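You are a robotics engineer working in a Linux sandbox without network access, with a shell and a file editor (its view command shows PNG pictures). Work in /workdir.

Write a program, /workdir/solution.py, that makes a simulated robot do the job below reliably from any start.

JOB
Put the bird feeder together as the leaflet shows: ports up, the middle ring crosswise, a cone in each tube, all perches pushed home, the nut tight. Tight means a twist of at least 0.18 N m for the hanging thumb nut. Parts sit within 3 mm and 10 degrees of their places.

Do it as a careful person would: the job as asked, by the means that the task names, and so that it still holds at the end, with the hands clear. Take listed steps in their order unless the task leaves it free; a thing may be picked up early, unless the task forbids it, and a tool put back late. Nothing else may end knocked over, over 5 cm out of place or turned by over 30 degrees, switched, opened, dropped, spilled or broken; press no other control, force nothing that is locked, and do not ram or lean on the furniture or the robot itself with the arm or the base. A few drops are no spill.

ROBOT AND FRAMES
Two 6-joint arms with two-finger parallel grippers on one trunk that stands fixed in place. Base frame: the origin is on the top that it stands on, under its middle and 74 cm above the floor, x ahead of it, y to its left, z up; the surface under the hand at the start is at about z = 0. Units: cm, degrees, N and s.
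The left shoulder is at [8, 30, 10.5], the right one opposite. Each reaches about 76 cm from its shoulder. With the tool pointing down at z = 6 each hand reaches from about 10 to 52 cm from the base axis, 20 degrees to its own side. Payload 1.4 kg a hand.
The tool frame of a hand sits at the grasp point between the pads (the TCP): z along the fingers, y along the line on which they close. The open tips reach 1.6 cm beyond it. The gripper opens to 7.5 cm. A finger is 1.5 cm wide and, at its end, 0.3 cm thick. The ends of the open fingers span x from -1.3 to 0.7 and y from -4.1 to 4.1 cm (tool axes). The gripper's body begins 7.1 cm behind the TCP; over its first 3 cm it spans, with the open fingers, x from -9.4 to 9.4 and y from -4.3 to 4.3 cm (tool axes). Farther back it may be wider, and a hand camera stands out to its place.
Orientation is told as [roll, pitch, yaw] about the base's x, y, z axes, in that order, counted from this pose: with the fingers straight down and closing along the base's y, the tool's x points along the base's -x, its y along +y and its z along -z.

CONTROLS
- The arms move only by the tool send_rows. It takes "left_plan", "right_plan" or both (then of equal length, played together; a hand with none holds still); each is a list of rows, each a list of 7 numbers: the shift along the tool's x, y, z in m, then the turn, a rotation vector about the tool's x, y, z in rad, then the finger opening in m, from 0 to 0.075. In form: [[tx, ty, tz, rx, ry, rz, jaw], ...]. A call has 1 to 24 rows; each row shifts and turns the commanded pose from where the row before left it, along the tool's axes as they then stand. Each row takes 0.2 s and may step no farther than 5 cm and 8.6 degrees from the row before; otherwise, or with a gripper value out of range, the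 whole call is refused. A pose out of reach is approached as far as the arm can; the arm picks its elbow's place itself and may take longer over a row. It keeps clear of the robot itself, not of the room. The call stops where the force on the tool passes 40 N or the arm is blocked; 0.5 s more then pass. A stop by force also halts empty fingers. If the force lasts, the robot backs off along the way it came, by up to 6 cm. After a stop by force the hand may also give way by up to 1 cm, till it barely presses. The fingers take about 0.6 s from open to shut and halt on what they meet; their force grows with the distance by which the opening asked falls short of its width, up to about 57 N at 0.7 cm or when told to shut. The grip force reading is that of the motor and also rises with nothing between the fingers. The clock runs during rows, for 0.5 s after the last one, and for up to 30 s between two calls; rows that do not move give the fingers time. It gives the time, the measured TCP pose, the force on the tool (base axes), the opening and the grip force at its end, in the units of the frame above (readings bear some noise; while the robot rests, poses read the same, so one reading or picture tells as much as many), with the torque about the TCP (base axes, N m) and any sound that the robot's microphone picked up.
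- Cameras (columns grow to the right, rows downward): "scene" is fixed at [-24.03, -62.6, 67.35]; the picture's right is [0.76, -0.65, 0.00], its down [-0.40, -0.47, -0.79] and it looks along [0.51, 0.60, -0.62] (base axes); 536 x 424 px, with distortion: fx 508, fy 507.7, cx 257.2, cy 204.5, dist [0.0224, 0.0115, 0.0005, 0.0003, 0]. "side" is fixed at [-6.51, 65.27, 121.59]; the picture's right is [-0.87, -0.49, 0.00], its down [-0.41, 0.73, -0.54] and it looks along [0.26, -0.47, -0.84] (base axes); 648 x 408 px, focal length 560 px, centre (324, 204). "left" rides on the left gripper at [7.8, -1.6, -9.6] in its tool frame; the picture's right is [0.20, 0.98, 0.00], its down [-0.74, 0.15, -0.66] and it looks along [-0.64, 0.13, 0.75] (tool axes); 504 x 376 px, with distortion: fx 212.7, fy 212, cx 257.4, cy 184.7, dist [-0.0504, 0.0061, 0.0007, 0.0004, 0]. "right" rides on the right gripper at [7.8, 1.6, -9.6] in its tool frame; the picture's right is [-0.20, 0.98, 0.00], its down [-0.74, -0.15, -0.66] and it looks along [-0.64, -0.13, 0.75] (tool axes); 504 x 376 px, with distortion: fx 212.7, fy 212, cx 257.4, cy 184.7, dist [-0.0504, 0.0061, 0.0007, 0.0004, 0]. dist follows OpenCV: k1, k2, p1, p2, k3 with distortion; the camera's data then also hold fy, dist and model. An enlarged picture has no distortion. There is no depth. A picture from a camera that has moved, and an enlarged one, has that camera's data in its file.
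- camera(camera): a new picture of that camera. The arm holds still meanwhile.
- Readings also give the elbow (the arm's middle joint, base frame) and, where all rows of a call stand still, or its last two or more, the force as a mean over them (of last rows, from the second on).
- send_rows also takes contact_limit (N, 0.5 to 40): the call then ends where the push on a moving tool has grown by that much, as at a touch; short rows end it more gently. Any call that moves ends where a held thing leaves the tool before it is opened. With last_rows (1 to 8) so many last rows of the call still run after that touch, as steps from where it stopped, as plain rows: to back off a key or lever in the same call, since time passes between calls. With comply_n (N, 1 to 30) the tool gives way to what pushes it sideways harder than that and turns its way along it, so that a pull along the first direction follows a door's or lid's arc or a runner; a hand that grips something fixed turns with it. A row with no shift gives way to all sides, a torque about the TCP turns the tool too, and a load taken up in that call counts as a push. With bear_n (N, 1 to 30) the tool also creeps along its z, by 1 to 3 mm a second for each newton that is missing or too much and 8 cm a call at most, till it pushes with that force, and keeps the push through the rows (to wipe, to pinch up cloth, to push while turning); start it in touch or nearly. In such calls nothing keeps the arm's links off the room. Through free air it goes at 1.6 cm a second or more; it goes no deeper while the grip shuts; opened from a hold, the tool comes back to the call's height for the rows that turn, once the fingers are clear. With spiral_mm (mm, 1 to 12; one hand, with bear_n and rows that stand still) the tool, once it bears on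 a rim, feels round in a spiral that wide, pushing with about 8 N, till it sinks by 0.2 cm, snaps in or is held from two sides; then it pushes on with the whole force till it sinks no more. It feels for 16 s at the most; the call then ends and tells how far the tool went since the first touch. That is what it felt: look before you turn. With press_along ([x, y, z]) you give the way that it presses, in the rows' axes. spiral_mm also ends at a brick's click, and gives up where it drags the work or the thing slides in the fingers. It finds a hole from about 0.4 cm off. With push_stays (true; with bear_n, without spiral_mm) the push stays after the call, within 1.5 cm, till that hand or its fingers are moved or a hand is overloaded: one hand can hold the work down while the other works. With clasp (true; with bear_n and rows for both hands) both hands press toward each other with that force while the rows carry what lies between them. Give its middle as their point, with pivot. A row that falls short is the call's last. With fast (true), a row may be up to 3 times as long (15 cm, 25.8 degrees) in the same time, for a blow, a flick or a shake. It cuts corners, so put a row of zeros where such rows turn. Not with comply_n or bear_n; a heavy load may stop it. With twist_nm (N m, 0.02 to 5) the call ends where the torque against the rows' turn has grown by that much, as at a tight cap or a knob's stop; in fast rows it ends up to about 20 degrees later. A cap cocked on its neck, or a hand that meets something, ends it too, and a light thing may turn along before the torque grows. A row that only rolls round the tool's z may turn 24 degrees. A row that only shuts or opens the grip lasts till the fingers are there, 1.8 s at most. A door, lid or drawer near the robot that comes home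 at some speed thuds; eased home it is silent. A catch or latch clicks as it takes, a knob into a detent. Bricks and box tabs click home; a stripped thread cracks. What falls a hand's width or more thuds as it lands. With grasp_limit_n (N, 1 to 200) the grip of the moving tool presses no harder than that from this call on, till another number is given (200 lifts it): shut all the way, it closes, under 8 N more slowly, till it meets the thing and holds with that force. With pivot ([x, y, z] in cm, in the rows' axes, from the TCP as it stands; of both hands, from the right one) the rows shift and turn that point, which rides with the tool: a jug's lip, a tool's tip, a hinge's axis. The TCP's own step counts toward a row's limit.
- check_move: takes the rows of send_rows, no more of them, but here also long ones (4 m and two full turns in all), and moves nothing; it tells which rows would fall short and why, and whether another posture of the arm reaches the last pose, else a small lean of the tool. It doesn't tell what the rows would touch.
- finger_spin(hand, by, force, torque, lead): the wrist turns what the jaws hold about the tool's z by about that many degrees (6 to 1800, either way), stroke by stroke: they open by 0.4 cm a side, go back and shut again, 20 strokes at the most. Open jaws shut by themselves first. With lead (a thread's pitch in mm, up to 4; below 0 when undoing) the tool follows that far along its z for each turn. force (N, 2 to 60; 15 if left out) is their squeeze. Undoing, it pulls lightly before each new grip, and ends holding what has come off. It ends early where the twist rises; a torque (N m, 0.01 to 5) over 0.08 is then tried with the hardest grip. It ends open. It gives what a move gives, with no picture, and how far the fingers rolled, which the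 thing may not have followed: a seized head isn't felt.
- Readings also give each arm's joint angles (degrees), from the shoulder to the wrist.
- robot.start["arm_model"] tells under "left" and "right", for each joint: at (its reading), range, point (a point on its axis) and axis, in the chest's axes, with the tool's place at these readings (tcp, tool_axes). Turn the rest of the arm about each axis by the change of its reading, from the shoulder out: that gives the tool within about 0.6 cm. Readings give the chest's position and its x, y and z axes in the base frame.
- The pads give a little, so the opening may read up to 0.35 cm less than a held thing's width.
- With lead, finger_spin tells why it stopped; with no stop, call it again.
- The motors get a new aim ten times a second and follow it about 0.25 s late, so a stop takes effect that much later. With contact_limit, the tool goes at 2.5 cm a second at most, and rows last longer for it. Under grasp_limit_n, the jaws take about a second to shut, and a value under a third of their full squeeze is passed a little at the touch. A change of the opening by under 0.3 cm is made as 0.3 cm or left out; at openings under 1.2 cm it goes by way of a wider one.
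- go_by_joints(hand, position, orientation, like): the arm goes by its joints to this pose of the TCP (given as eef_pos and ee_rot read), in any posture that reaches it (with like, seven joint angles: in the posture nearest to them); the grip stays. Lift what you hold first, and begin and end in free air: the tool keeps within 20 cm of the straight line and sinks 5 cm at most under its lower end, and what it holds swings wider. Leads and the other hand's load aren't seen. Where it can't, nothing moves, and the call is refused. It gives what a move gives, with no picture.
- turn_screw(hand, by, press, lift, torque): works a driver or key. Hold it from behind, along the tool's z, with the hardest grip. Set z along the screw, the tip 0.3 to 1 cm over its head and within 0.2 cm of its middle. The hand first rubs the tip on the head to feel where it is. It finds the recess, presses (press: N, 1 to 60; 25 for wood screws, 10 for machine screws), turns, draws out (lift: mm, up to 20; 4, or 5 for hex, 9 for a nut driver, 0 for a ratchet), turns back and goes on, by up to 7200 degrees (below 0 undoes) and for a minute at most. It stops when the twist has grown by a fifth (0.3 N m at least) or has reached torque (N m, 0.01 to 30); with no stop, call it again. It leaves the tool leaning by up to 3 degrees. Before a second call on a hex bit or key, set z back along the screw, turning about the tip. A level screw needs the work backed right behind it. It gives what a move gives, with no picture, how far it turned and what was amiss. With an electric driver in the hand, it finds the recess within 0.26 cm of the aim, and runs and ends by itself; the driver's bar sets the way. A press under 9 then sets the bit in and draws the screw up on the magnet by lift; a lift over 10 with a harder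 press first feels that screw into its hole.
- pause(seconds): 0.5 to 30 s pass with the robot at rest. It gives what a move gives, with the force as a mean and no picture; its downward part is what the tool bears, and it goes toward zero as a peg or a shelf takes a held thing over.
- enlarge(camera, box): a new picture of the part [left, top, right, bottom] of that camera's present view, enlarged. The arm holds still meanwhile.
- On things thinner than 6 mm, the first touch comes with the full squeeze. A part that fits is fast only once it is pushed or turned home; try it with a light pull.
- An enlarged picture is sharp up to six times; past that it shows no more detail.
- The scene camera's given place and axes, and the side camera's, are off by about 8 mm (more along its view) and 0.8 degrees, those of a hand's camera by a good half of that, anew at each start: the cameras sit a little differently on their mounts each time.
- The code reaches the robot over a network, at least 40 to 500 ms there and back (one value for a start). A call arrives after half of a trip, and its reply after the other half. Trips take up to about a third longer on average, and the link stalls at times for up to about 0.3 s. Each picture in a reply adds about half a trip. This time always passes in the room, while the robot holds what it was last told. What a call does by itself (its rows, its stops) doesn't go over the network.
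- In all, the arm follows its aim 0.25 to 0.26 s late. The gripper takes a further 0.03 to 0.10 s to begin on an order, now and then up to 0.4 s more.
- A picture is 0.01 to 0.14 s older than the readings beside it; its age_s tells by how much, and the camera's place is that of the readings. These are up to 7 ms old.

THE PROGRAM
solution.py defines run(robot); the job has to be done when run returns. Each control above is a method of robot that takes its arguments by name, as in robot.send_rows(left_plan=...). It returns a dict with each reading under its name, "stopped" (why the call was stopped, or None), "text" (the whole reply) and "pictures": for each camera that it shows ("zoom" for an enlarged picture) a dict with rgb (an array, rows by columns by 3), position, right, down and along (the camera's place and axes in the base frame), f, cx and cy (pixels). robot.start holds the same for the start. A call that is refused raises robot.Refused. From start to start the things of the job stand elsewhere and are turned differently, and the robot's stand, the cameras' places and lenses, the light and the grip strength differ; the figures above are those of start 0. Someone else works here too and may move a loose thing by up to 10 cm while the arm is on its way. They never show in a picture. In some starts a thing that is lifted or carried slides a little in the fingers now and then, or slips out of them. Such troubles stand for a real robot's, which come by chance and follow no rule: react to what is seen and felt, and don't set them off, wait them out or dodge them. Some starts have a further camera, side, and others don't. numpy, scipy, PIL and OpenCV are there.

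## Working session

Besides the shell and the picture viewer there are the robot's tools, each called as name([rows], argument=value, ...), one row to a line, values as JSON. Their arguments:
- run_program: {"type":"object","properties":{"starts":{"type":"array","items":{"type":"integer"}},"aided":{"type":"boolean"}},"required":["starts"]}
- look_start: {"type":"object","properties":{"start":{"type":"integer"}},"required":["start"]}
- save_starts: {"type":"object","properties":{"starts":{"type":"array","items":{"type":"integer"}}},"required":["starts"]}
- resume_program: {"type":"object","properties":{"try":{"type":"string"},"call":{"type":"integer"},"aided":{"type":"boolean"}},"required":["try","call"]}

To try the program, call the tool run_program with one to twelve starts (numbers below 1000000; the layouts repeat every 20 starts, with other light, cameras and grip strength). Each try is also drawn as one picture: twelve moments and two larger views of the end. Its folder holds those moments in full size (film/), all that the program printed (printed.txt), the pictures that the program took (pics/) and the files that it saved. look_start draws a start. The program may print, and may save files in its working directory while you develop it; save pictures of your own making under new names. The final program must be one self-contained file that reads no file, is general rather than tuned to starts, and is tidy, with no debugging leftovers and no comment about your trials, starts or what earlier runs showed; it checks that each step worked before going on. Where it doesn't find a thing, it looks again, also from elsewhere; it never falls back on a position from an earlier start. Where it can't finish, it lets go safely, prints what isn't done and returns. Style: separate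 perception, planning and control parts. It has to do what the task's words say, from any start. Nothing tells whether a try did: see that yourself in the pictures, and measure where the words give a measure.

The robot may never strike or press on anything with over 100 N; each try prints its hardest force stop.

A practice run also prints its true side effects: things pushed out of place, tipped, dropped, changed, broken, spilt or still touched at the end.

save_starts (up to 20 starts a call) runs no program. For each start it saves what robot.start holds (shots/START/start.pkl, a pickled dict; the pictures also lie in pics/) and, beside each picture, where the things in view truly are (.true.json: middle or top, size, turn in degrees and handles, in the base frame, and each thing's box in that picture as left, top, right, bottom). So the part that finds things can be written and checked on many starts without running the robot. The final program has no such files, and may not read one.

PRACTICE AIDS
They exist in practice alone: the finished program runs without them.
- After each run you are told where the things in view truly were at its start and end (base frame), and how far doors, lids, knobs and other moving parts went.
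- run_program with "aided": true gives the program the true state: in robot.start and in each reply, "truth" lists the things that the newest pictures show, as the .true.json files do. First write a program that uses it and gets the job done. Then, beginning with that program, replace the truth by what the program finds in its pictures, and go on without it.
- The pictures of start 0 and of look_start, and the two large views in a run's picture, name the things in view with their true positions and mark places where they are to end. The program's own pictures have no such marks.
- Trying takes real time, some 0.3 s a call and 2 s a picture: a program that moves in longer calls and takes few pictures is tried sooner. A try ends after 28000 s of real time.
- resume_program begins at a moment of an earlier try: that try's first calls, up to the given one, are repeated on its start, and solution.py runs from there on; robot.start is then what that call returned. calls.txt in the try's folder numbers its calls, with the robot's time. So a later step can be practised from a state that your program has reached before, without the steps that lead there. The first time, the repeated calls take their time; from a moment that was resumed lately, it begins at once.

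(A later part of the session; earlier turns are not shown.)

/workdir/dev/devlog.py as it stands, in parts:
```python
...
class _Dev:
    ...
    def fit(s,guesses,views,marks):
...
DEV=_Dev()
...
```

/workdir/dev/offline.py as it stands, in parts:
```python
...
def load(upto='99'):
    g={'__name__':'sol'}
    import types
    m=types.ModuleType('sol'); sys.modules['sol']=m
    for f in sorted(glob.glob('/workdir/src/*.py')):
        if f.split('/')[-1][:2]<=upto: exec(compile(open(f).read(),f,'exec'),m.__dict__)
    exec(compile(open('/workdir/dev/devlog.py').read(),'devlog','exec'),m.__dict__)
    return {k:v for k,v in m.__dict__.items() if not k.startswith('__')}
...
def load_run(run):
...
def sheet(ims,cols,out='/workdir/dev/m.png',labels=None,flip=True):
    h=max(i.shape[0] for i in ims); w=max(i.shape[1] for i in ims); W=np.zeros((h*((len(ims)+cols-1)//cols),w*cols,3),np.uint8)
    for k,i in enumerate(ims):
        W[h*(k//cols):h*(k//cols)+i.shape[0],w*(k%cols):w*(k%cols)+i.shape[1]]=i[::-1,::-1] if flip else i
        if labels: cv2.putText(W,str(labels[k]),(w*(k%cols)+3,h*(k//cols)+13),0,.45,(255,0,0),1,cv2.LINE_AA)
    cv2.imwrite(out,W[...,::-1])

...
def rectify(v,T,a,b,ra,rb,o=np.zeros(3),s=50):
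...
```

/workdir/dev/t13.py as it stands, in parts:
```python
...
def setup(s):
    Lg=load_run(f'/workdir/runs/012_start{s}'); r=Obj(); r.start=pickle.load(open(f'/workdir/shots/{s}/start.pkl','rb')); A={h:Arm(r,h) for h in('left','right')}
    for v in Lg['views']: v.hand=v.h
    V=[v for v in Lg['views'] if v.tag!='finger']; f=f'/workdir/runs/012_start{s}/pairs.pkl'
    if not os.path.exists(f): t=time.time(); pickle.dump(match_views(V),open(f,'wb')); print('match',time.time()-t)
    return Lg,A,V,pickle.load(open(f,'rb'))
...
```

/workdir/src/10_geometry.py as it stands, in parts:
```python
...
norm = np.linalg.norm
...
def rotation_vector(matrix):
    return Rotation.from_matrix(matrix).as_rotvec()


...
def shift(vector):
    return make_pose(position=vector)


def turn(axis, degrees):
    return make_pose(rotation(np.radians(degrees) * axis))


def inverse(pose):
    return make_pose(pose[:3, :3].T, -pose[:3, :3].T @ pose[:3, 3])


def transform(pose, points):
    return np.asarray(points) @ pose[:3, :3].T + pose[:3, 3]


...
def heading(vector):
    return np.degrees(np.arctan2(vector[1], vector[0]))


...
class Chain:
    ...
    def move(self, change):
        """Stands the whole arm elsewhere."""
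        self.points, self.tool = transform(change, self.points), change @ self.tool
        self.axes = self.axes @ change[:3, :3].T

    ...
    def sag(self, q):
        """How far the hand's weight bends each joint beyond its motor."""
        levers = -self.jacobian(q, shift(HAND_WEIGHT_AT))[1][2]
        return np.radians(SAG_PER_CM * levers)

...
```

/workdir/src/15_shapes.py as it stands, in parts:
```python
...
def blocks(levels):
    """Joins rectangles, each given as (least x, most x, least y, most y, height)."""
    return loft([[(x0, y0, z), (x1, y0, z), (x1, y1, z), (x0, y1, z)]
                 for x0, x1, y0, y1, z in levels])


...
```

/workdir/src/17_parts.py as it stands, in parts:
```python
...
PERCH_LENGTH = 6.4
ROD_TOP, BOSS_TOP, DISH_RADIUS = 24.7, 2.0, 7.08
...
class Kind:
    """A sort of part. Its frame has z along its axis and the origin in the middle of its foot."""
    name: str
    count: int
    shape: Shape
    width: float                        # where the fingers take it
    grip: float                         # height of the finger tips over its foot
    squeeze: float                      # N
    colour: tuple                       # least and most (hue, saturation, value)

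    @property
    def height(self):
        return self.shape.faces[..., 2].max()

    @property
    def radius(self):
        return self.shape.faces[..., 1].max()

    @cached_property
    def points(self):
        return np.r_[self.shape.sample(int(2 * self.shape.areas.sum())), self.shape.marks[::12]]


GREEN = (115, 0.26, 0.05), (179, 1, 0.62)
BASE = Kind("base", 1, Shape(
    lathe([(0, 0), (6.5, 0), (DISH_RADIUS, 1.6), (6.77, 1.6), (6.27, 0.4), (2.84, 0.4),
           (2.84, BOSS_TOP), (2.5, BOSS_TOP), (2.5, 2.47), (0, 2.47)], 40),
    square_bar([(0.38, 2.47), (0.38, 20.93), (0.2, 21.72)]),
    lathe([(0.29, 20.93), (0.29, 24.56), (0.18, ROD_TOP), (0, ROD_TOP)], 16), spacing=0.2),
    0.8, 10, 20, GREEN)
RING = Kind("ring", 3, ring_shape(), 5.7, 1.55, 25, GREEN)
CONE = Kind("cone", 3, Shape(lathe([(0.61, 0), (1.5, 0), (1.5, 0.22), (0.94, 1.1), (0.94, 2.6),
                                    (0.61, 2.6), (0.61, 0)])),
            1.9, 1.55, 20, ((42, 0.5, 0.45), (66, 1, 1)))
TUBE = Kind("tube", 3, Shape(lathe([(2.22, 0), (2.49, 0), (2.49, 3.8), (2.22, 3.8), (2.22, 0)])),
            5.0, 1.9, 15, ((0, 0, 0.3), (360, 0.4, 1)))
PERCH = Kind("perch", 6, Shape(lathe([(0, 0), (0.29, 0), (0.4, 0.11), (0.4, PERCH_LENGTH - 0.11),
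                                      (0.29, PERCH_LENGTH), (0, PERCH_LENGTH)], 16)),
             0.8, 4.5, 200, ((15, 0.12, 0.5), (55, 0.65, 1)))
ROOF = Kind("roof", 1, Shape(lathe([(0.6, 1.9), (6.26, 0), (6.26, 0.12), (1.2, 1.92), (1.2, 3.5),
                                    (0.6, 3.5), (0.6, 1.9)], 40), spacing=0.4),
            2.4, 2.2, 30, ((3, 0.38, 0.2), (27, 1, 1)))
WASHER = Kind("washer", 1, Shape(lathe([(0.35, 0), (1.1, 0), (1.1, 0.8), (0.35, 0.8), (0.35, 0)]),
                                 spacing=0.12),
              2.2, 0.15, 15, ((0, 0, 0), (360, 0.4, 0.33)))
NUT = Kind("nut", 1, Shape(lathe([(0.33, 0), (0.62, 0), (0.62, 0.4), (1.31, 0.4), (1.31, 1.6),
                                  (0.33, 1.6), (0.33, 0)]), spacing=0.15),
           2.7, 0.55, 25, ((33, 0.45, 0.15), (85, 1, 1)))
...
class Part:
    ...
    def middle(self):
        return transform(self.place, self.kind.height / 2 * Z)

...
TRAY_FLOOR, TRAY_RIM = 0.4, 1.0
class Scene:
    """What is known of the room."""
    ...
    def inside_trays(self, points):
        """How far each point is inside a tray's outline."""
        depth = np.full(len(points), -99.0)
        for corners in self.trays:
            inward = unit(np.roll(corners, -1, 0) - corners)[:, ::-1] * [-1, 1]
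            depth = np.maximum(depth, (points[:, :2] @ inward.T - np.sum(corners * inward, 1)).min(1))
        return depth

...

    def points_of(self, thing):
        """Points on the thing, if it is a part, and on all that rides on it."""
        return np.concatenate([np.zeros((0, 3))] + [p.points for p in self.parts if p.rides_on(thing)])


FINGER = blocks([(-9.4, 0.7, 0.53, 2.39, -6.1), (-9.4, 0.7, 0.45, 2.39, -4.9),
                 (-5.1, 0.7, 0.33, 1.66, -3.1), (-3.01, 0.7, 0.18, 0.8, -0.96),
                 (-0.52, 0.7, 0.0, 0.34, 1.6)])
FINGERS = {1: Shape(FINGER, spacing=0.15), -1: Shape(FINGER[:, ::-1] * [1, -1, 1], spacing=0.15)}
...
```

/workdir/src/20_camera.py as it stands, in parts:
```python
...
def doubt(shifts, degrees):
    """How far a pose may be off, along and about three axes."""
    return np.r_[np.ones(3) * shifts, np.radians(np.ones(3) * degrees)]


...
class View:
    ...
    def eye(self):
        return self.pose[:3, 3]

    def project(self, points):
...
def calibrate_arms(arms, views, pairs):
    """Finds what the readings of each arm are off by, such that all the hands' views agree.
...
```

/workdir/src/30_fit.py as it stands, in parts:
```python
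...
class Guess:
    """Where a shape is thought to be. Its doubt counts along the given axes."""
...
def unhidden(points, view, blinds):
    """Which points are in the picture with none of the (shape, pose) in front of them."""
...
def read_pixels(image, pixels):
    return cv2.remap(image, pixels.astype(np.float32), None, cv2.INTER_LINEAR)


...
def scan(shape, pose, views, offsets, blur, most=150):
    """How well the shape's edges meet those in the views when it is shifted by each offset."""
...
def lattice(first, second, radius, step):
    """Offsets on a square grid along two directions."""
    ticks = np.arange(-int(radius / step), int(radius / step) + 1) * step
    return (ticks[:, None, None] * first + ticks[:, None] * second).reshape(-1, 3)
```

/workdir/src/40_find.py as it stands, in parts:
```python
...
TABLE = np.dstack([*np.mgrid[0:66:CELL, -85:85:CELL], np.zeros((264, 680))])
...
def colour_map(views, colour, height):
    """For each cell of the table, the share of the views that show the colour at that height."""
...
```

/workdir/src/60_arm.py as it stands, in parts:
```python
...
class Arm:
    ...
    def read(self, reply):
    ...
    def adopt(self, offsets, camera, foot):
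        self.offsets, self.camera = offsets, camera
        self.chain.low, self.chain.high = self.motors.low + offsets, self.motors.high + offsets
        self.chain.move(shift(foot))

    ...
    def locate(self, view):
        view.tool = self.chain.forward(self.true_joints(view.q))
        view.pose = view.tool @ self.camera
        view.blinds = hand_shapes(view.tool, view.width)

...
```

View /workdir/start0/pics/000_scene.png

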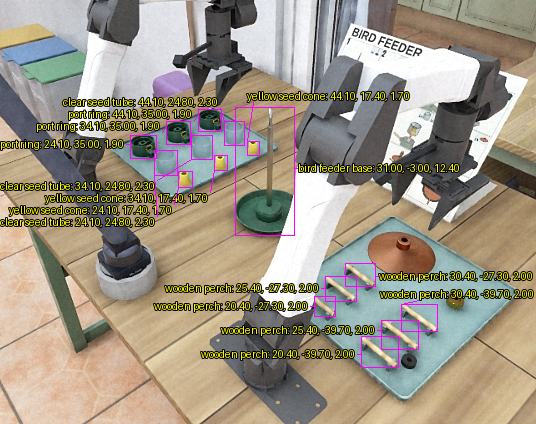

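View /workdir/start0/pics/000_side.png

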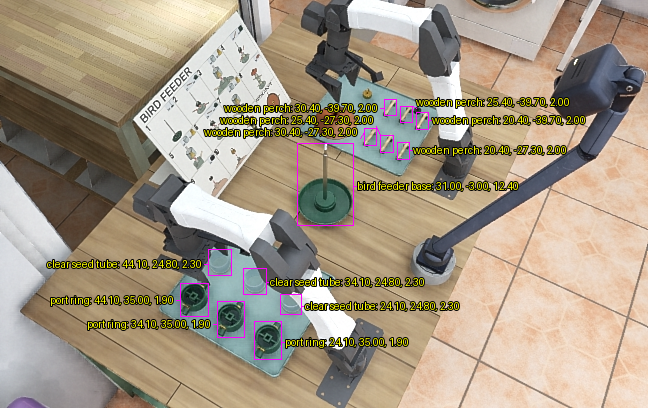

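```bash
cd /workdir; python3 - <<'E'
import re
s=open('src/17_parts.py').read()
s=s.replace("""FINGER = blocks([(-9.4, 0.7, 0.53, 2.39, -6.1), (-9.4, 0.7, 0.45, 2.39, -4.9),
                 (-5.1, 0.7, 0.33, 1.66, -3.1), (-3.01, 0.7, 0.18, 0.8, -0.96),
                 (-0.52, 0.7, 0.0, 0.34, 1.6)])""","""FINGER = blocks([(-9.5, 0.6, 0.53, 2.39, -6.15), (-9.5, 0.6, 0.45, 2.39, -5.0),
                 (-5.25, 0.6, 0.33, 1.66, -3.15), (-3.15, 0.58, 0.18, 0.8, -1.0),
                 (-0.68, 0.56, 0.0, 0.34, 1.58)])""")
open('src/17_parts.py','w').write(s)
E
cd dev; cat > t14.py <<'E'
from t13 import *
def calibrated(s):
    Lg,A,V,pairs=setup(s); f=f'/workdir/runs/012_start{s}/cal.pkl'
    if not os.path.exists(f): pickle.dump(calibrate_arms(list(A.values()),V,pairs),open(f,'wb'))
    for a,x in zip(A.values(),pickle.load(open(f,'rb'))): a.adopt(*x)
    for v in Lg['views']: A[v.h].locate(v)
    return Lg,A,V,pairs
def ortho(V,h):
    cells=TABLE+h*Z; votes=0; weights=0
    for view in V:
        pixels, rays = view.project(cells), view.eye - cells
        w = read_pixels(view.free, pixels) * (-rays @ view.pose[:3, 2] > 1)*np.maximum(rays[..., 2], 0) / norm(rays, axis=2) ** 3 * view.focal[0] ** 2
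        w=w**2; votes=votes+w[...,None]*read_pixels(view.rgb,pixels); weights=weights+w
    return np.uint8(votes/(weights[...,None]+1))
if __name__=='__main__':
    Lg,A,V,pairs=calibrated(sys.argv[1]); ims=[ortho(V,.4)]; t=time.time()
    for col,h in [(((165,.08,.45),(205,.34,1)),.7),(RING.colour,1.9),(CONE.colour,1.4),(PERCH.colour,2),(ROOF.colour,1.4),(WASHER.colour,.7),(NUT.colour,1.3)]:
        ims.append(np.uint8(np.dstack([colour_map(V,col,h)*255]*3)))
    print(time.time()-t)
    sheet(ims,2,labels='ortho tray ring cone perch roof washer nut'.split())
E
python3 t14.py 1
```

```text
cal 199 0.038 [0.06 0.02 0.03 0.02 0.05 0.04] 
   [ 0.46  0.23 -0.93 -1.77  1.19  4.83] [ 0.18 -0.42 -0.07] [-0.09 -0.44 -0.02] [-0.48  0.09 -0.07] 
   [-0.66  0.7  -0.9   0.76 -0.66 -2.24] [-0.03 -0.31 -1.04] [ 0.22  0.19 -0.  ] [ 0.48 -0.09  0.07]
2.2792305946350098
```

View /workdir/dev/m.png

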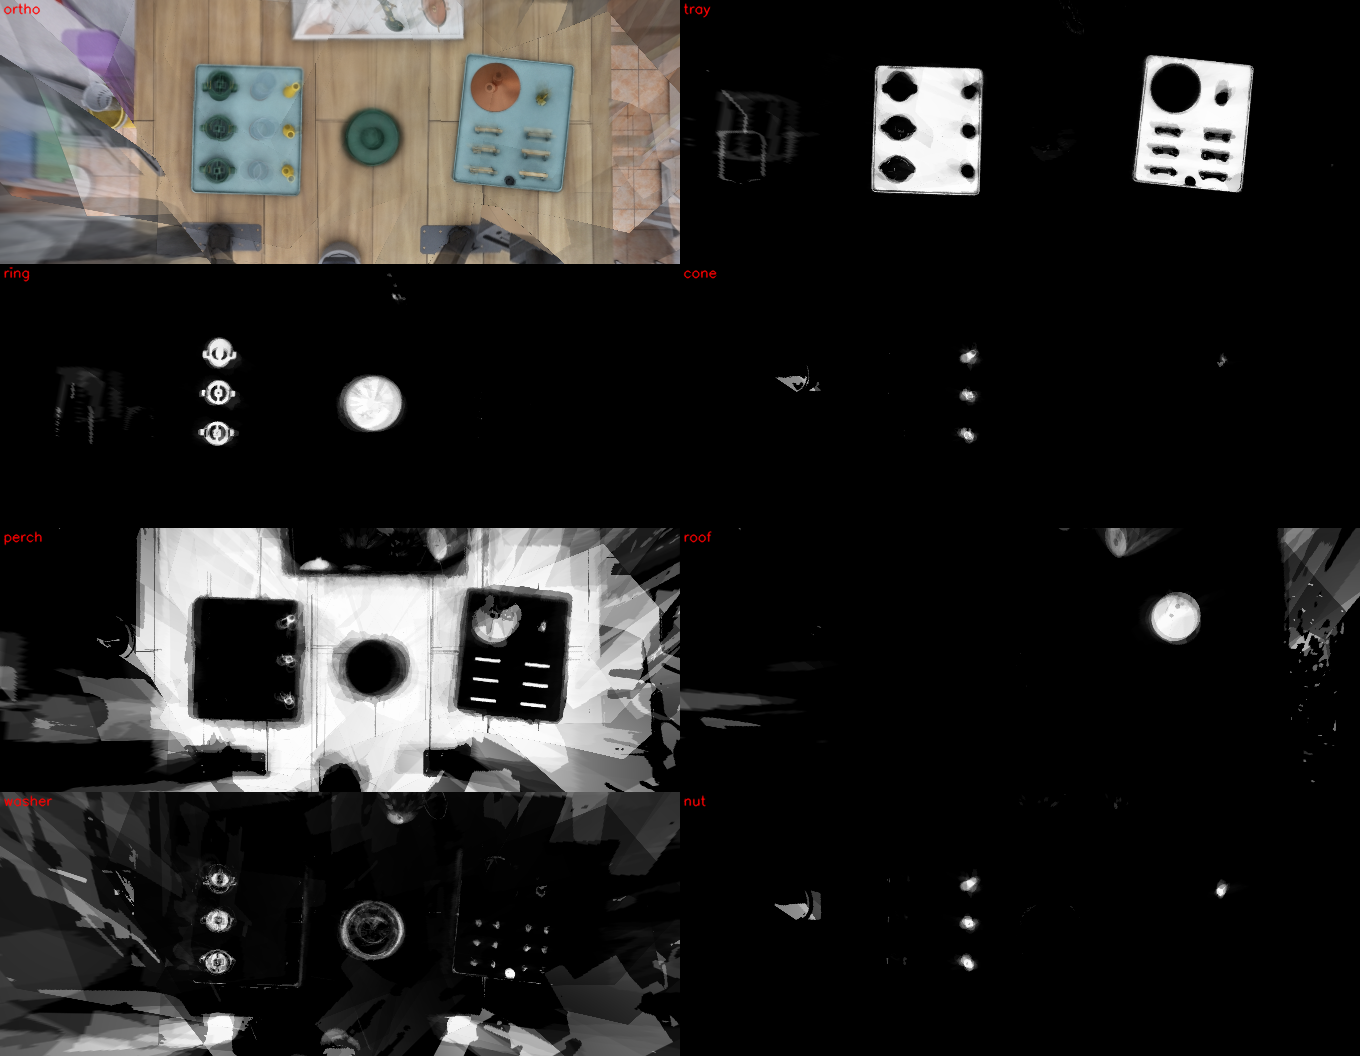

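```bash
cd /workdir; cat > src/40_find.py <<'E'


# ======================================================================================
# Perception: finding the things
# ======================================================================================

CELL = 0.25
TABLE = np.dstack([*np.mgrid[4:62:CELL, -76:76:CELL], np.zeros((232, 608))])
TEAL = (165, 0.08, 0.45), (205, 0.34, 1)
STANDING = doubt([0.5, 0.5, 0.15], [1, 1, 8])


def coloured(view, colour):
    """1 for each pixel of that colour, else 0."""
    return np.float32(cv2.inRange(view.hsv, *map(np.float32, colour)) > 0)


def colour_map(views, colour, height):
    """For each cell of the table, the share of the views that show the colour at that height."""
    cells, votes, weights = TABLE + height * Z, 0, 0
    for view in views:
        pixels, rays = view.project(cells), view.eye - cells
        weight = read_pixels(view.free, pixels) * (-rays @ view.pose[:3, 2] > 1)
        weight *= np.maximum(rays[..., 2], 0) / norm(rays, axis=2) ** 3 * view.focal[0] ** 2
        votes, weights = votes + weight * read_pixels(coloured(view, colour), pixels), weights + weight
    return np.float32(votes / (weights + 2))


def spot_dish(views):
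    """Roughly where the base stands, by its wide green dish; None if no view shows it."""
    window = round(1.4 * DISH_RADIUS / CELL)
    share = cv2.blur(colour_map(views, BASE.colour, 1.2), (window, window))
    share[(TABLE[..., 0] < 12) | (TABLE[..., 0] > 52) | (np.abs(TABLE[..., 1]) > 45)] = 0
    print("dish", share.max())  # DEV
    return TABLE.reshape(-1, 3)[share.argmax()] if share.max() > 0.45 else None


def find_trays(views):
    """The corners of each tray, anticlockwise."""
    teal = np.uint8(colour_map(views, TEAL, TRAY_RIM - 0.2) > 0.5)
    teal = cv2.morphologyEx(teal, cv2.MORPH_CLOSE, np.ones((3, 3)))
    trays = []
    for outline in cv2.findContours(teal.T.copy(), cv2.RETR_EXTERNAL, cv2.CHAIN_APPROX_SIMPLE)[0]:
        if cv2.contourArea(outline) * CELL ** 2 > 300:
            trays.append(TABLE[0, 0, :2] + CELL * cv2.boxPoints(cv2.minAreaRect(outline)))
    return trays


def colour_spots(kind, views):
    """Places where something of the kind's colour and size lies, the likeliest first."""
    share = colour_map(views, kind.colour, TRAY_FLOOR + transform(kind.rests[0], kind.middle)[2])
    wider = round((2 * kind.radius + 1.5) / CELL)
    share = cv2.morphologyEx(share, cv2.MORPH_TOPHAT, np.ones((wider, wider)))
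    share = cv2.GaussianBlur(share, (0, 0), 0.5 * kind.span / CELL)
    peaks = (share == cv2.dilate(share, np.ones((9, 9)))) & (share > 0.25 * kind.radius / kind.span)
    return TABLE[peaks][np.argsort(-share[peaks])]


def best_views(views, point, count):
    """The views that show the point in most detail."""
    showing = [view for view in views if unhidden(point[None], view, view.blinds)[0]]
    return sorted(showing, key=lambda view: norm(point - view.eye) / view.focal[0])[:count]


def match_near(kind, rests, spot, views, radius):
    """The pose within radius of the spot whose edges the views show best, and how well."""
    step = np.clip(kind.radius / 6, 0.2, 0.3)
    offsets, best = lattice(X, Y, radius, step), (0, shift(spot))
    for rest in rests:
        upright = abs(rest[2, 2]) > 0.99
        for yaw in range(0, kind.period if upright else 180 if kind is PERCH else 360, 10):
            pose = shift(spot) @ turn(Z, yaw) @ rest
            scores = scan(kind.shape, pose, views, offsets, 0.6 * step)
            best = max(best, (scores.max(), shift(offsets[scores.argmax()]) @ pose), key=lambda b: b[0])
    return best


def seek(kind, views, scene, spots, radius, most, rests=None):
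    """Guesses at parts of the kind near the spots, apart from the known parts, the best first."""
    matches = []
    for spot in spots + scene.level(spots)[:, None] * Z:
        if scene.vacant(spot + Z, -radius):
            matches.append(match_near(kind, rests or kind.rests[:1], spot,
                                      best_views(views, spot + Z, 4), radius))
    found = []
    for score, pose in sorted(matches, key=lambda match: -match[0]):
        middle = transform(pose, kind.middle)
        apart = all(norm(transform(other.pose, kind.middle) - middle) > 1.5 * kind.radius for other in found)
        if len(found) < most and apart and scene.vacant(middle, 0.5 * kind.radius):
            found.append(Guess(kind.shape, pose, STANDING))
            fit(found[-1:], best_views(views, middle, 5))
            found[-1].score = score  # DEV
    return sorted(found, key=lambda guess: -guess.support)
E
python3 - <<'E'
s=open('/workdir/src/17_parts.py').read()
s=s.replace('''    colour: tuple                       # least and most (hue, saturation, value)
''','''    colour: tuple                       # least and most (hue, saturation, value)
    period: int = 1                     # turned by so many degrees about its axis, it looks the same
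    rests: tuple = (np.eye(4),)         # the ways in which it may lie on a level, the usual one first
''')
s=s.replace('''    @cached_property
    def points(self):
        return np.r_''','''    @property
    def middle(self):
        return self.height / 2 * Z

    @property
    def span(self):
        return max(self.radius, self.height / 2)

    @cached_property
    def points(self):
        return np.r_''')
s=s.replace("0.8, 10, 20, GREEN)","0.8, 10, 20, GREEN, 90)").replace("5.7, 1.55, 25, GREEN)","5.7, 1.55, 25, GREEN, 180)")
s=s.replace("0.8, 4.5, 200, ((15, 0.12, 0.5), (55, 0.65, 1)))","0.8, 4.5, 200, ((15, 0.12, 0.5), (55, 0.65, 1)),\n             rests=tuple(shift((-PERCH_LENGTH / 2, 0, z)) @ turn(Y, 90) for z in (1.6, 0.4)))")
s=s.replace("return transform(self.place, self.kind.height / 2 * Z)","return transform(self.place, self.kind.middle)")
s=s.replace('''    def points_of(self''','''    def vacant(self, point, room):
        """Whether the point is that far from all known parts that lie about."""
        for part in self.parts:
            x, y, z = transform(inverse(part.place), point) - part.kind.middle
            if max(np.hypot(x, y) - part.kind.radius, abs(z) - part.kind.height / 2) < room:
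                return False
        return True

    def points_of(self''')
open('/workdir/src/17_parts.py','w').write(s)
E
cd dev; cat > t15.py <<'E'
from t14 import *
for s in sys.argv[1:]:
    Lg,A,V,pairs=calibrated(s); t=time.time()
    dish=spot_dish(V); W=best_views(V,dish+Z,5); W+=[v for v in best_views(V,dish+22*Z,5) if v not in W]
    sc,pose=match_near(BASE,BASE.rests,dish,W,1.5)
    g=Guess(BASE.shape,pose,doubt(1,[2,2,8])); fit([g],W,.4); print(s,'base',g.pose[:3,3],np.degrees(rotation_vector(g.pose[:3,:3])),g.support.round(2),len(W),time.time()-t)
    level=shift(g.pose[:3,3]*[1,1,0])@turn(Z,heading(g.pose[:3,0])); ch=level@inverse(g.pose)
    for a in A.values(): a.chain.move(ch)
    for v in V: A[v.h].locate(v)
    scene=Scene(Part(BASE,level)); scene.trays=find_trays(V); print([norm(c-np.roll(c,1,0),axis=1)[:2] for c in scene.trays],[scene.inside_trays(c.mean(0)[None]) for c in scene.trays])
    for kind in (ROOF,RING,CONE,PERCH,NUT,WASHER,TUBE):
        t=time.time()
        if kind is TUBE:
            spots=TABLE[::24,::24].reshape(-1,3); spots=spots[scene.inside_trays(spots)>-1]; G=seek(kind,V,scene,spots,3.2,kind.count+2)
        else: spots=colour_spots(kind,V)[:kind.count+8]; G=seek(kind,V,scene,spots,1,kind.count+2)
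        print('  ',kind.name,len(spots),'%.1fs'%(time.time()-t),' '.join('%.2f/%.2f(%.1f %.1f %.2f)'%(g.support,g.score,*g.pose[:3,3])+(' ||' if k==kind.count-1 else '') for k,g in enumerate(G)))
        scene.parts+=[Part(kind,g.pose) for g in G[:kind.count]]
E
(python3 t15.py 1 10 12 > o1.txt 2>&1 & python3 t15.py 13 18 > o2.txt 2>&1; wait); cat o1.txt o2.txt | grep -v '^   \[' 
```

```text
dish 0.9543147
1 base [31.25 -8.25 -0.15] [ 0.72  0.56 83.82] 0.49 9 1.4214303493499756
[array([26.96, 31.93]), array([27.37, 32.41])] [array([13.48]), array([13.68])]
   roof 1 0.5s 0.75/0.47(44.2 -39.0 0.44) ||
   ring 4 1.1s 0.52/0.52(43.6 29.9 0.14) 0.47/0.49(33.6 30.3 0.16) 0.46/0.50(23.6 30.5 0.22) ||
   cone 4 0.7s 0.75/0.51(23.1 12.9 0.03) 0.73/0.48(43.2 12.2 0.07) 0.71/0.43(33.1 12.6 0.06) || 0.19/0.11(36.9 56.1 -0.14)
   perch 14 1.7s 0.82/0.40(21.2 -51.7 2.11) 0.78/0.38(22.5 -39.1 2.17) 0.78/0.47(31.2 -52.7 2.12) 0.77/0.38(27.5 -39.6 2.14) 0.76/0.42(32.5 -40.3 2.13) 0.75/0.43(26.2 -52.2 2.13) || 0.66/0.33(55.9 2.7 1.46) 0.22/0.24(39.5 52.3 1.54)
   nut 6 0.5s 0.47/0.29(41.4 -50.5 0.56) || 0.24/0.16(35.3 52.0 -0.17) 0.16/0.13(36.7 54.1 -0.16)
   washer 9 0.4s 0.60/0.37(20.5 -42.7 0.52) ||
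   tube 47 1.3s 0.38/0.45(23.3 20.4 0.08) 0.36/0.38(33.3 20.1 0.15) 0.31/0.39(43.2 19.8 0.30) || 0.16/0.15(54.5 -38.2 -0.06) 0.15/0.16(44.7 15.7 0.32)
cal 188 0.039 [0.07 0.03 0.03 0.02 0.04 0.04] 
dish 0.91549456
10 base [26.63 -3.34 -0.58] [ 0.63  0.71 57.01] 0.48 9 0.9951112270355225
[array([27.21, 32.04]), array([27.21, 32.24])] [array([13.61]), array([13.6])]
   roof 2 0.6s 0.76/0.62(38.3 -28.5 0.31) || 0.15/0.12(61.9 -19.3 0.16)
   ring 7 1.3s 0.55/0.47(20.7 34.6 0.24) 0.54/0.49(40.7 34.3 0.26) 0.53/0.45(30.7 34.5 0.24) ||
   cone 3 0.5s 0.83/0.64(20.4 16.9 0.28) 0.77/0.60(30.5 16.8 0.24) 0.76/0.56(40.5 16.7 0.18) ||
   perch 14 1.5s 0.76/0.49(26.7 -43.3 2.06) 0.75/0.43(16.6 -43.1 2.12) 0.75/0.50(26.9 -30.8 2.10) 0.71/0.36(21.6 -43.2 2.08) 0.69/0.45(21.8 -30.7 2.09) 0.63/0.51(16.8 -30.6 1.99) || 0.48/0.43(53.2 7.9 1.48) 0.35/0.22(4.7 -25.4 1.55)
   nut 4 0.4s 0.37/0.19(37.2 -52.1 0.25) ||
   washer 9 0.5s 0.64/0.37(19.7 -44.2 0.43) || 0.22/0.18(21.7 -76.6 -0.02)
   tube 60 1.7s 0.51/0.58(20.5 24.3 0.27) 0.47/0.43(30.5 24.3 0.28) 0.39/0.47(40.5 24.2 0.31) || 0.22/0.18(24.6 -40.2 0.37) 0.12/0.16(47.3 -28.5 0.03)
cal 174 0.038 [0.06 0.02 0.02 0.02 0.04 0.04] 
dish 0.8727423
12 base [30.47 -8.72 -0.3 ] [ 0.04  0.51 15.29] 0.53 10 1.1563198566436768
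[array([27.28, 32.16]), array([26.95, 32.19])] [array([13.64]), array([13.48])]
   roof 3 0.7s 0.81/0.57(42.1 -34.0 0.26) || 0.17/0.13(61.6 -24.3 -0.02) 0.15/0.10(61.9 -75.0 -0.13)
   ring 7 1.5s 0.42/0.41(33.2 30.4 0.38) 0.41/0.36(43.3 29.9 0.24) 0.26/0.27(23.3 31.5 0.57) || 0.25/0.18(40.2 75.9 0.02)
   cone 4 0.6s 0.80/0.62(32.4 12.5 0.32) 0.78/0.66(22.5 12.9 0.37) 0.77/0.56(42.5 12.1 0.18) || 0.21/0.16(34.7 65.9 0.01)
   perch 14 1.5s 0.86/0.55(30.6 -36.2 1.94) 0.85/0.52(25.6 -36.0 1.97) 0.82/0.56(25.4 -48.5 1.94) 0.82/0.52(20.6 -36.0 2.03) 0.79/0.60(30.5 -48.6 2.01) 0.71/0.52(20.4 -48.4 2.02) || 0.34/0.17(30.6 59.5 1.55) 0.21/0.17(7.2 59.1 1.62)
   nut 9 0.5s 0.42/0.27(44.6 -55.4 0.04) || 0.23/0.15(38.0 51.8 -0.10) 0.16/0.13(38.8 57.8 -0.10)
   washer 9 0.4s 0.75/0.50(26.2 -40.1 0.48) || 0.26/0.17(8.8 62.3 -0.06) 0.18/0.17(5.6 1.1 0.22)
   tube 50 1.3s 0.51/0.53(22.8 20.3 0.27) 0.47/0.53(32.7 19.9 0.30) 0.47/0.51(42.8 19.6 0.23) || 0.20/0.23(47.8 -27.6 0.63) 0.15/0.18(23.5 -32.6 0.46)
cal 235 0.036 [0.07 0.02 0.02 0.02 0.06 0.05] 
dish 0.97394294
13 base [30.97 21.74 -0.06] [ 0.77  0.49 80.59] 0.55 9 1.5724072456359863
[array([26.46, 32.2 ]), array([27.17, 32.17])] [array([13.23]), array([13.58])]
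   roof 2 0.5s 0.27/0.16(41.0 -6.6 0.46) || 0.18/0.16(61.6 6.7 0.01)
   ring 4 1.1s 0.58/0.41(43.5 59.4 0.23) 0.57/0.50(23.5 60.0 0.18) 0.57/0.46(33.5 59.7 0.19) ||
   cone 4 0.7s 0.81/0.65(33.0 42.1 0.11) 0.81/0.60(22.9 42.4 0.10) 0.72/0.55(43.1 41.8 0.17) || 0.27/0.21(37.0 -16.8 0.33)
   perch 14 1.5s 0.83/0.47(25.2 -7.8 2.06) 0.81/0.42(29.2 -20.6 2.09) 0.80/0.47(20.2 -7.4 2.05) 0.80/0.42(24.2 -20.2 2.07) 0.77/0.45(30.2 -8.2 2.03) 0.76/0.41(19.2 -19.8 2.11) || 0.49/0.36(56.2 33.6 1.50) 0.45/0.30(6.6 -44.9 1.53)
   nut 4 0.7s 0.41/0.29(36.9 -17.0 0.47) ||
   washer 9 0.5s 0.75/0.56(27.5 -8.6 0.38) || 0.27/0.21(6.7 -50.9 -0.02) 0.13/0.08(3.5 -46.4 0.05)
   tube 52 1.5s 0.50/0.53(23.2 49.8 0.10) 0.47/0.50(33.2 49.5 0.18) 0.41/0.42(43.1 49.1 0.30) || 0.17/0.17(46.5 39.5 0.04) 0.15/0.18(47.2 46.7 0.38)
cal 200 0.038 [0.07 0.02 0.03 0.02 0.05 0.05] 
dish 0.87448615
18 base [26.8  -3.86 -0.27] [-0.02  0.66 44.37] 0.54 9 1.5603911876678467
[array([27.  , 31.93]), array([27.06, 32.13])] [array([13.5]), array([13.53])]
   roof 4 0.8s 0.79/0.74(38.5 -29.0 0.19) || 0.21/0.15(29.5 -77.0 -0.19) 0.18/0.14(57.4 -19.2 -0.01)
   ring 7 1.9s 0.55/0.55(20.8 34.0 0.30) 0.51/0.55(40.9 33.7 0.34) 0.49/0.53(30.9 33.8 0.31) ||
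   cone 3 0.9s 0.75/0.59(20.6 16.2 0.27) 0.73/0.48(40.7 15.9 0.19) 0.73/0.57(30.7 16.1 0.24) ||
   perch 14 1.8s 0.78/0.54(27.0 -31.5 1.97) 0.77/0.57(17.0 -31.2 1.91) 0.77/0.53(26.8 -43.9 2.03) 0.72/0.55(16.7 -43.7 1.99) 0.71/0.56(22.0 -31.3 1.98) 0.71/0.48(21.8 -43.8 1.96) || 0.59/0.42(50.7 -2.0 1.51) 0.30/0.31(14.5 27.2 1.53)
   nut 5 0.4s 0.45/0.28(37.0 -38.6 0.42) || 0.22/0.13(39.9 55.9 -0.09)
   washer 9 0.4s 0.76/0.52(34.2 -50.3 -0.10) ||
   tube 60 1.5s 0.53/0.55(20.7 23.7 0.32) 0.45/0.46(30.7 23.5 0.25) 0.38/0.49(40.7 23.5 0.36) || 0.19/0.19(19.9 -27.1 0.38) 0.19/0.19(44.5 -22.8 0.34)
```

```bash
cd /workdir/dev; cat > t16.py <<'E'
from offline import *
for s in (1,10,12,13,18):
    Lg=load_run(f'/workdir/runs/012_start{s}')
    for h in('left','right'):
        M=[m for m in Lg['moves'] if m['h']==h]; ch=Lg['arms'][h].chain
        e=np.degrees([m['q_aim']-m['q'] for m in M[1:]]); d=np.degrees([b['q_aim']-a['q_aim'] for a,b in zip(M,M[1:])]); sag=np.degrees([ch.sag(m['q']) for m in M[1:]])
        out=[]
        for j in range(6):
            ok=np.abs(d[:,j])>2; Mx=np.c_[np.sign(d[ok,j]),np.ones(ok.sum())]; x=np.linalg.lstsq(Mx,e[ok,j],rcond=None)[0]; out.append('%5.2f %5.2f (%.2f)'%(*x,np.std(Mx@x-e[ok,j])))
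        print(s,h[0],len(M),' | '.join(out))
V=load_run('/workdir/runs/008_start0')['views']
W=[v for v in V if v.tag in('perch','nut')]; print([(v.index,v.tag,v.rgb.shape) for v in W])
sheet([cv2.resize(v.rgb,(440,328),interpolation=cv2.INTER_AREA) for v in W if v.focal[0]>300][:6],3)
print(Lg['moves'][-1]['d'].keys()); print(Lg['moves'][-1]['d']['text'])
E
python3 t16.py
```

```text
1 l 14  0.46 -0.09 (0.61) |  0.46  0.39 (1.03) |  0.21 -0.16 (0.58) |  0.38 -0.13 (0.44) |  0.43  0.16 (0.36) |  7.58 -7.18 (10.35)
1 r 15  0.45  0.26 (0.92) |  0.63  0.51 (1.66) |  0.40 -0.42 (1.29) |  0.23  0.16 (0.41) |  0.43 -0.05 (0.31) |  3.42  2.36 (8.95)
10 l 16  0.55 -0.06 (1.43) |  0.55  0.52 (1.22) |  0.28 -0.30 (0.48) |  0.49 -0.16 (0.52) |  0.37  0.16 (0.43) |  7.41 -3.79 (13.38)
10 r 17  1.70 -0.49 (3.67) |  0.66  0.68 (1.62) |  0.48 -0.53 (0.97) |  0.45 -0.15 (0.71) |  0.67 -0.09 (0.64) |  7.55  6.64 (14.26)
12 l 16  0.28  0.34 (0.86) |  0.69  0.78 (2.02) |  0.20 -0.25 (0.65) |  0.38 -0.21 (0.50) |  0.58  0.31 (1.22) |  7.93 -7.46 (10.31)
12 r 21  3.67 -2.03 (7.88) |  0.89  1.65 (3.44) |  2.05  0.04 (3.41) |  0.49 -1.12 (2.48) |  2.44 -1.29 (4.59) |  9.94  2.89 (13.56)
13 l 15 -0.19 -0.27 (0.93) | -0.14  0.24 (0.82) |  1.77  1.71 (5.17) |  0.43  0.37 (1.26) |  0.41  0.09 (0.21) |  3.85 -3.50 (9.48)
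13 r 16  0.14 -0.07 (0.52) |  0.22  0.30 (0.26) |  0.66 -0.10 (0.70) |  0.34  0.21 (0.26) |  0.19 -0.02 (0.29) |  1.56  1.33 (5.97)
18 l 14  0.30 -0.34 (0.59) |  0.53  0.52 (1.15) |  0.34 -0.36 (0.47) |  0.34 -0.03 (0.49) |  0.31  0.03 (0.37) |  5.78 -5.48 (11.00)
18 r 18  2.42 -1.10 (5.12) |  1.33  1.14 (1.91) |  0.96 -0.92 (1.54) |  2.34  1.76 (4.30) |  1.17 -0.60 (1.02) | 12.88  8.37 (25.47)
[(35, 'nut', (376, 504, 3)), (37, 'nut', (376, 504, 3)), (40, 'nut', (376, 504, 3)), (43, 'nut', (376, 504, 3)), (45, 'nut', (376, 504, 3))]
dict_keys(['stopped', 'text', 'time_s', 'left_eef_pos', 'left_ee_rot', 'left_force', 'left_mean force', 'left_wrist_torque', 'left_gripper_width', 'left_gripper_force', 'left_joint angles', 'left_elbow', 'right_eef_pos', 'right_ee_rot', 'right_force', 'right_mean force', 'right_wrist_torque', 'right_gripper_width', 'right_gripper_force', 'right_joint angles', 'right_elbow', "right joints allow a turn about the tool's z of", 'chest position', 'chest axes', 'truth'])
time_s: 116.0
left_eef_pos: [19.71, 7.72, 32.76]
left_ee_rot: [-19.9, -46.2, -45.2]
left_force: [-0.6, 1.4, -1.8]
left_mean force: [-0.46, 0.96, -2.17]
left_wrist_torque: [0.0, -0.02, -0.02]
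left_gripper_width: 7.5
left_gripper_force: 0.0
left_joint angles: [46.2, -20.2, 0.0, 82.9, 70.9, 70.7, 0.7]
left_elbow: [1.11, 35.1, 35.31]
right_eef_pos: [34.35, -32.57, 13.28]
right_ee_rot: [0.1, -10.7, -0.4]
right_force: [0.4, -0.7, -0.9]
right_mean force: [-0.36, -0.3, -1.49]
right_wrist_torque: [0.07, -0.01, -0.05]
right_gripper_width: 7.5
right_gripper_force: 0.0
right_joint angles: [-5.0, 2.5, 0.0, 99.4, 67.5, 89.0, -4.6]
right_elbow: [9.11, -30.28, 36.89]
right joints allow a turn about the tool's z of: [130.0, -120.0]
chest position: [-0.0, -0.01, 10.5]
chest axes: [[1.0, 0.0, 0.0], [0.0, 1.0, 0.0], [0.0, 0.0, 1.0]]
```

View /workdir/dev/m.png

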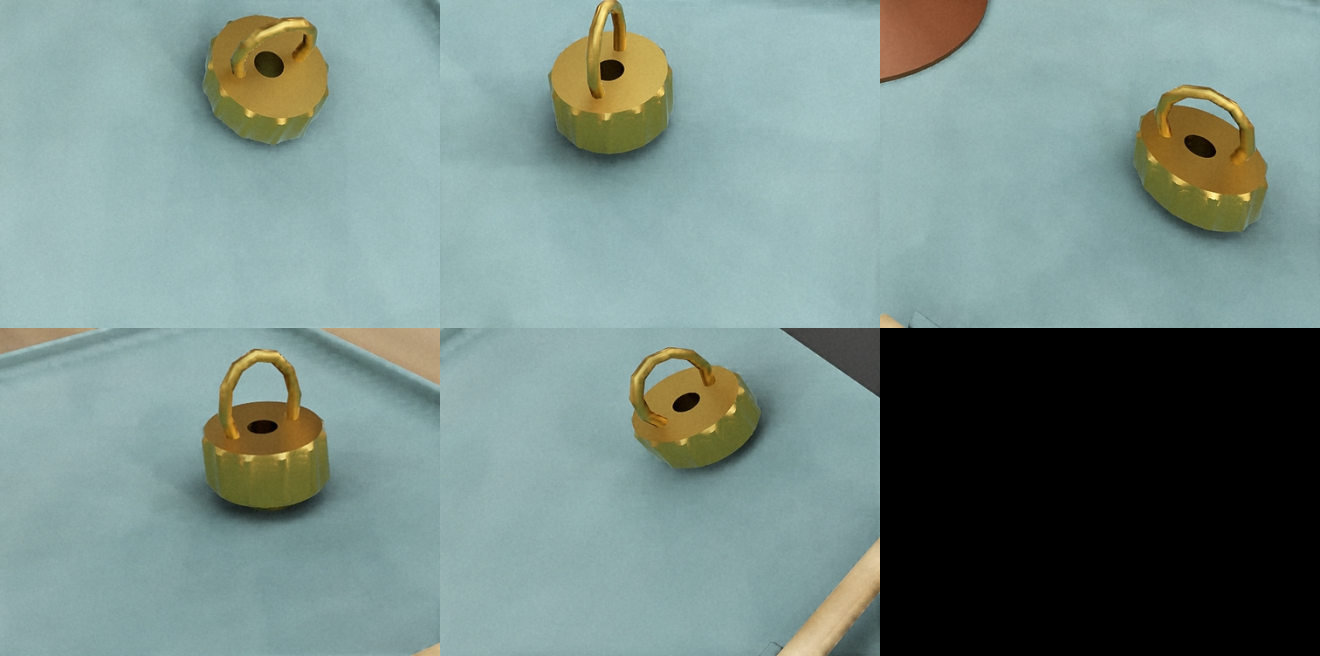

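```bash
cd /workdir/dev; cat > t16.py <<'E'
from offline import *
for s in (1,10,12,13,18):
    Lg=load_run(f'/workdir/runs/012_start{s}')
    for h in('left','right'):
        M=[m for m in Lg['moves'] if m['h']==h]; ch=Lg['arms'][h].chain
        M=[m for m,n in zip(M,M[1:]+[None]) if n is None or not np.allclose(m['aim'],n['aim'])]
        e=np.degrees([m['q_aim']-m['q'] for m in M[1:]]); d=np.degrees([b['q_aim']-a['q_aim'] for a,b in zip(M,M[1:])])
        out=[]
        for j in range(6):
            ok=np.abs(d[:,j])>2; y=e[ok,j]; sg=np.sign(d[ok,j]); a,b=np.median(y[sg>0]),np.median(y[sg<0]); out.append('%5.2f %5.2f (%.2f)'%((a-b)/2,(a+b)/2,1.48*np.median(np.abs(y-np.where(sg>0,a,b)))))
        print(s,h[0],len(M),' | '.join(out))
V=load_run('/workdir/runs/008_start0')['views']
print([(v.index,v.tag) for v in V])
E
python3 t16.py; ls ../runs/009_start0 ../runs/010_start0
```

```text
1 l 13  0.24  0.23 (0.16) |  0.06 -0.02 (0.33) |  0.07  0.00 (0.17) |  0.23  0.01 (0.27) |  0.26  0.10 (0.26) |  0.31  0.02 (0.13)
1 r 13  0.09 -0.16 (0.12) |  0.14 -0.05 (0.18) |  0.03  0.00 (0.37) |  0.20  0.20 (0.28) |  0.31 -0.17 (0.14) |  0.37 -0.16 (0.19)
10 l 13 -0.02 -0.07 (0.24) |  0.11  0.07 (0.11) |  0.08 -0.09 (0.20) |  0.34 -0.02 (0.08) |  0.23  0.04 (0.10) |  0.12 -0.04 (0.19)
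10 r 13  0.06  0.01 (0.19) |  0.09  0.14 (0.19) |  0.06 -0.17 (0.16) |  0.21  0.09 (0.04) |  0.39 -0.02 (0.11) |  0.32 -0.08 (0.24)
12 l 15  0.15  0.13 (0.19) | -0.00  0.09 (0.13) |  0.00 -0.05 (0.23) |  0.25 -0.02 (0.07) |  0.39 -0.05 (0.26) |  0.45  0.05 (0.29)
12 r 15  0.06  0.06 (0.07) |  0.12 -0.04 (0.24) |  0.06 -0.10 (0.12) |  0.07 -0.01 (0.13) |  0.33 -0.02 (0.12) |  0.36  0.16 (0.22)
13 l 14  0.14  0.02 (0.10) |  0.05 -0.01 (0.27) |  0.07  0.00 (0.23) |  0.23 -0.07 (0.19) |  0.31  0.09 (0.11) |  0.35 -0.07 (0.20)
13 r 15 -0.04  0.13 (0.27) |  0.28  0.26 (0.21) |  0.35 -0.31 (0.22) |  0.40  0.18 (0.21) |  0.18  0.04 (0.29) |  0.27 -0.01 (0.29)
18 l 13  0.02 -0.08 (0.12) |  0.08  0.04 (0.19) |  0.13 -0.11 (0.13) |  0.22  0.08 (0.17) |  0.21 -0.05 (0.19) |  0.29 -0.03 (0.15)
18 r 13  0.07  0.08 (0.12) |  0.14 -0.02 (0.08) |  0.07 -0.13 (0.23) |  0.29  0.10 (0.16) |  0.21 -0.03 (0.18) |  0.28  0.10 (0.19)
[(0, 'wide'), (1, 'ring'), (2, 'tube'), (3, 'cone'), (4, 'wide'), (5, 'ring'), (6, 'tube'), (7, 'cone'), (8, 'wide'), (9, 'ring'), (10, 'ring2'), (11, 'wide'), (12, 'tube'), (13, 'cone'), (14, 'wide'), (15, 'ring'), (16, 'tube'), (17, 'cone'), (18, 'wide'), (19, 'ring'), (20, 'ring2'), (21, 'tube'), (22, 'wide'), (23, 'dish'), (24, 'wide'), (25, 'dish'), (26, 'wide'), (27, 'dish'), (28, 'tip'), (29, 'finger'), (30, 'finger'), (31, 'finger'), (32, 'finger'), (33, 'wide'), (34, 'roof'), (35, 'nut'), (36, 'wide'), (37, 'nut'), (38, 'wide'), (39, 'roof'), (40, 'nut'), (41, 'wide'), (42, 'roof'), (43, 'nut'), (44, 'wide'), (45, 'nut'), (46, 'washer'), (47, 'wide'), (48, 'washer'), (49, 'wide'), (50, 'dish'), (51, 'wide'), (52, 'dish'), (53, 'wide'), (54, 'dish'), (55, 'tip'), (56, 'finger'), (57, 'finger'), (58, 'finger'), (59, 'finger'), (60, 'hand'), (61, 'hand'), (62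, 'hand'), (63, 'hand')]
../runs/009_start0:
calls.txt
film
film.png
log.pkl
pics
printed.txt
solution.py

../runs/010_start0:
calls.txt
film
film.png
log.pkl
pics
printed.txt
solution.py
```

```bash
cd /workdir/dev; cat > t17.py <<'E'
from t14 import *
Lg,A,V,pairs=calibrated(12)
p=np.array([25.6,-36,1.7]); W=best_views(V,p,6)
sc,pose=match_near(PERCH,PERCH.rests[:1],p*[1,1,0]+.1*Z,W,1); g=Guess(PERCH.shape,pose,doubt(.5,3)); fit([g],W); print(g.support)
c=transform(g.pose,PERCH.middle); T=shift(c)@turn(Z,heading(g.pose[:3,2]))
ims=[rectify(v,T,X,Y,(-4,4),(-2,2),np.array([0,0,0.]),50) for v in W]
sheet(ims,3,flip=False)
E
python3 t17.py
```

```text
0.4590630291638438
```

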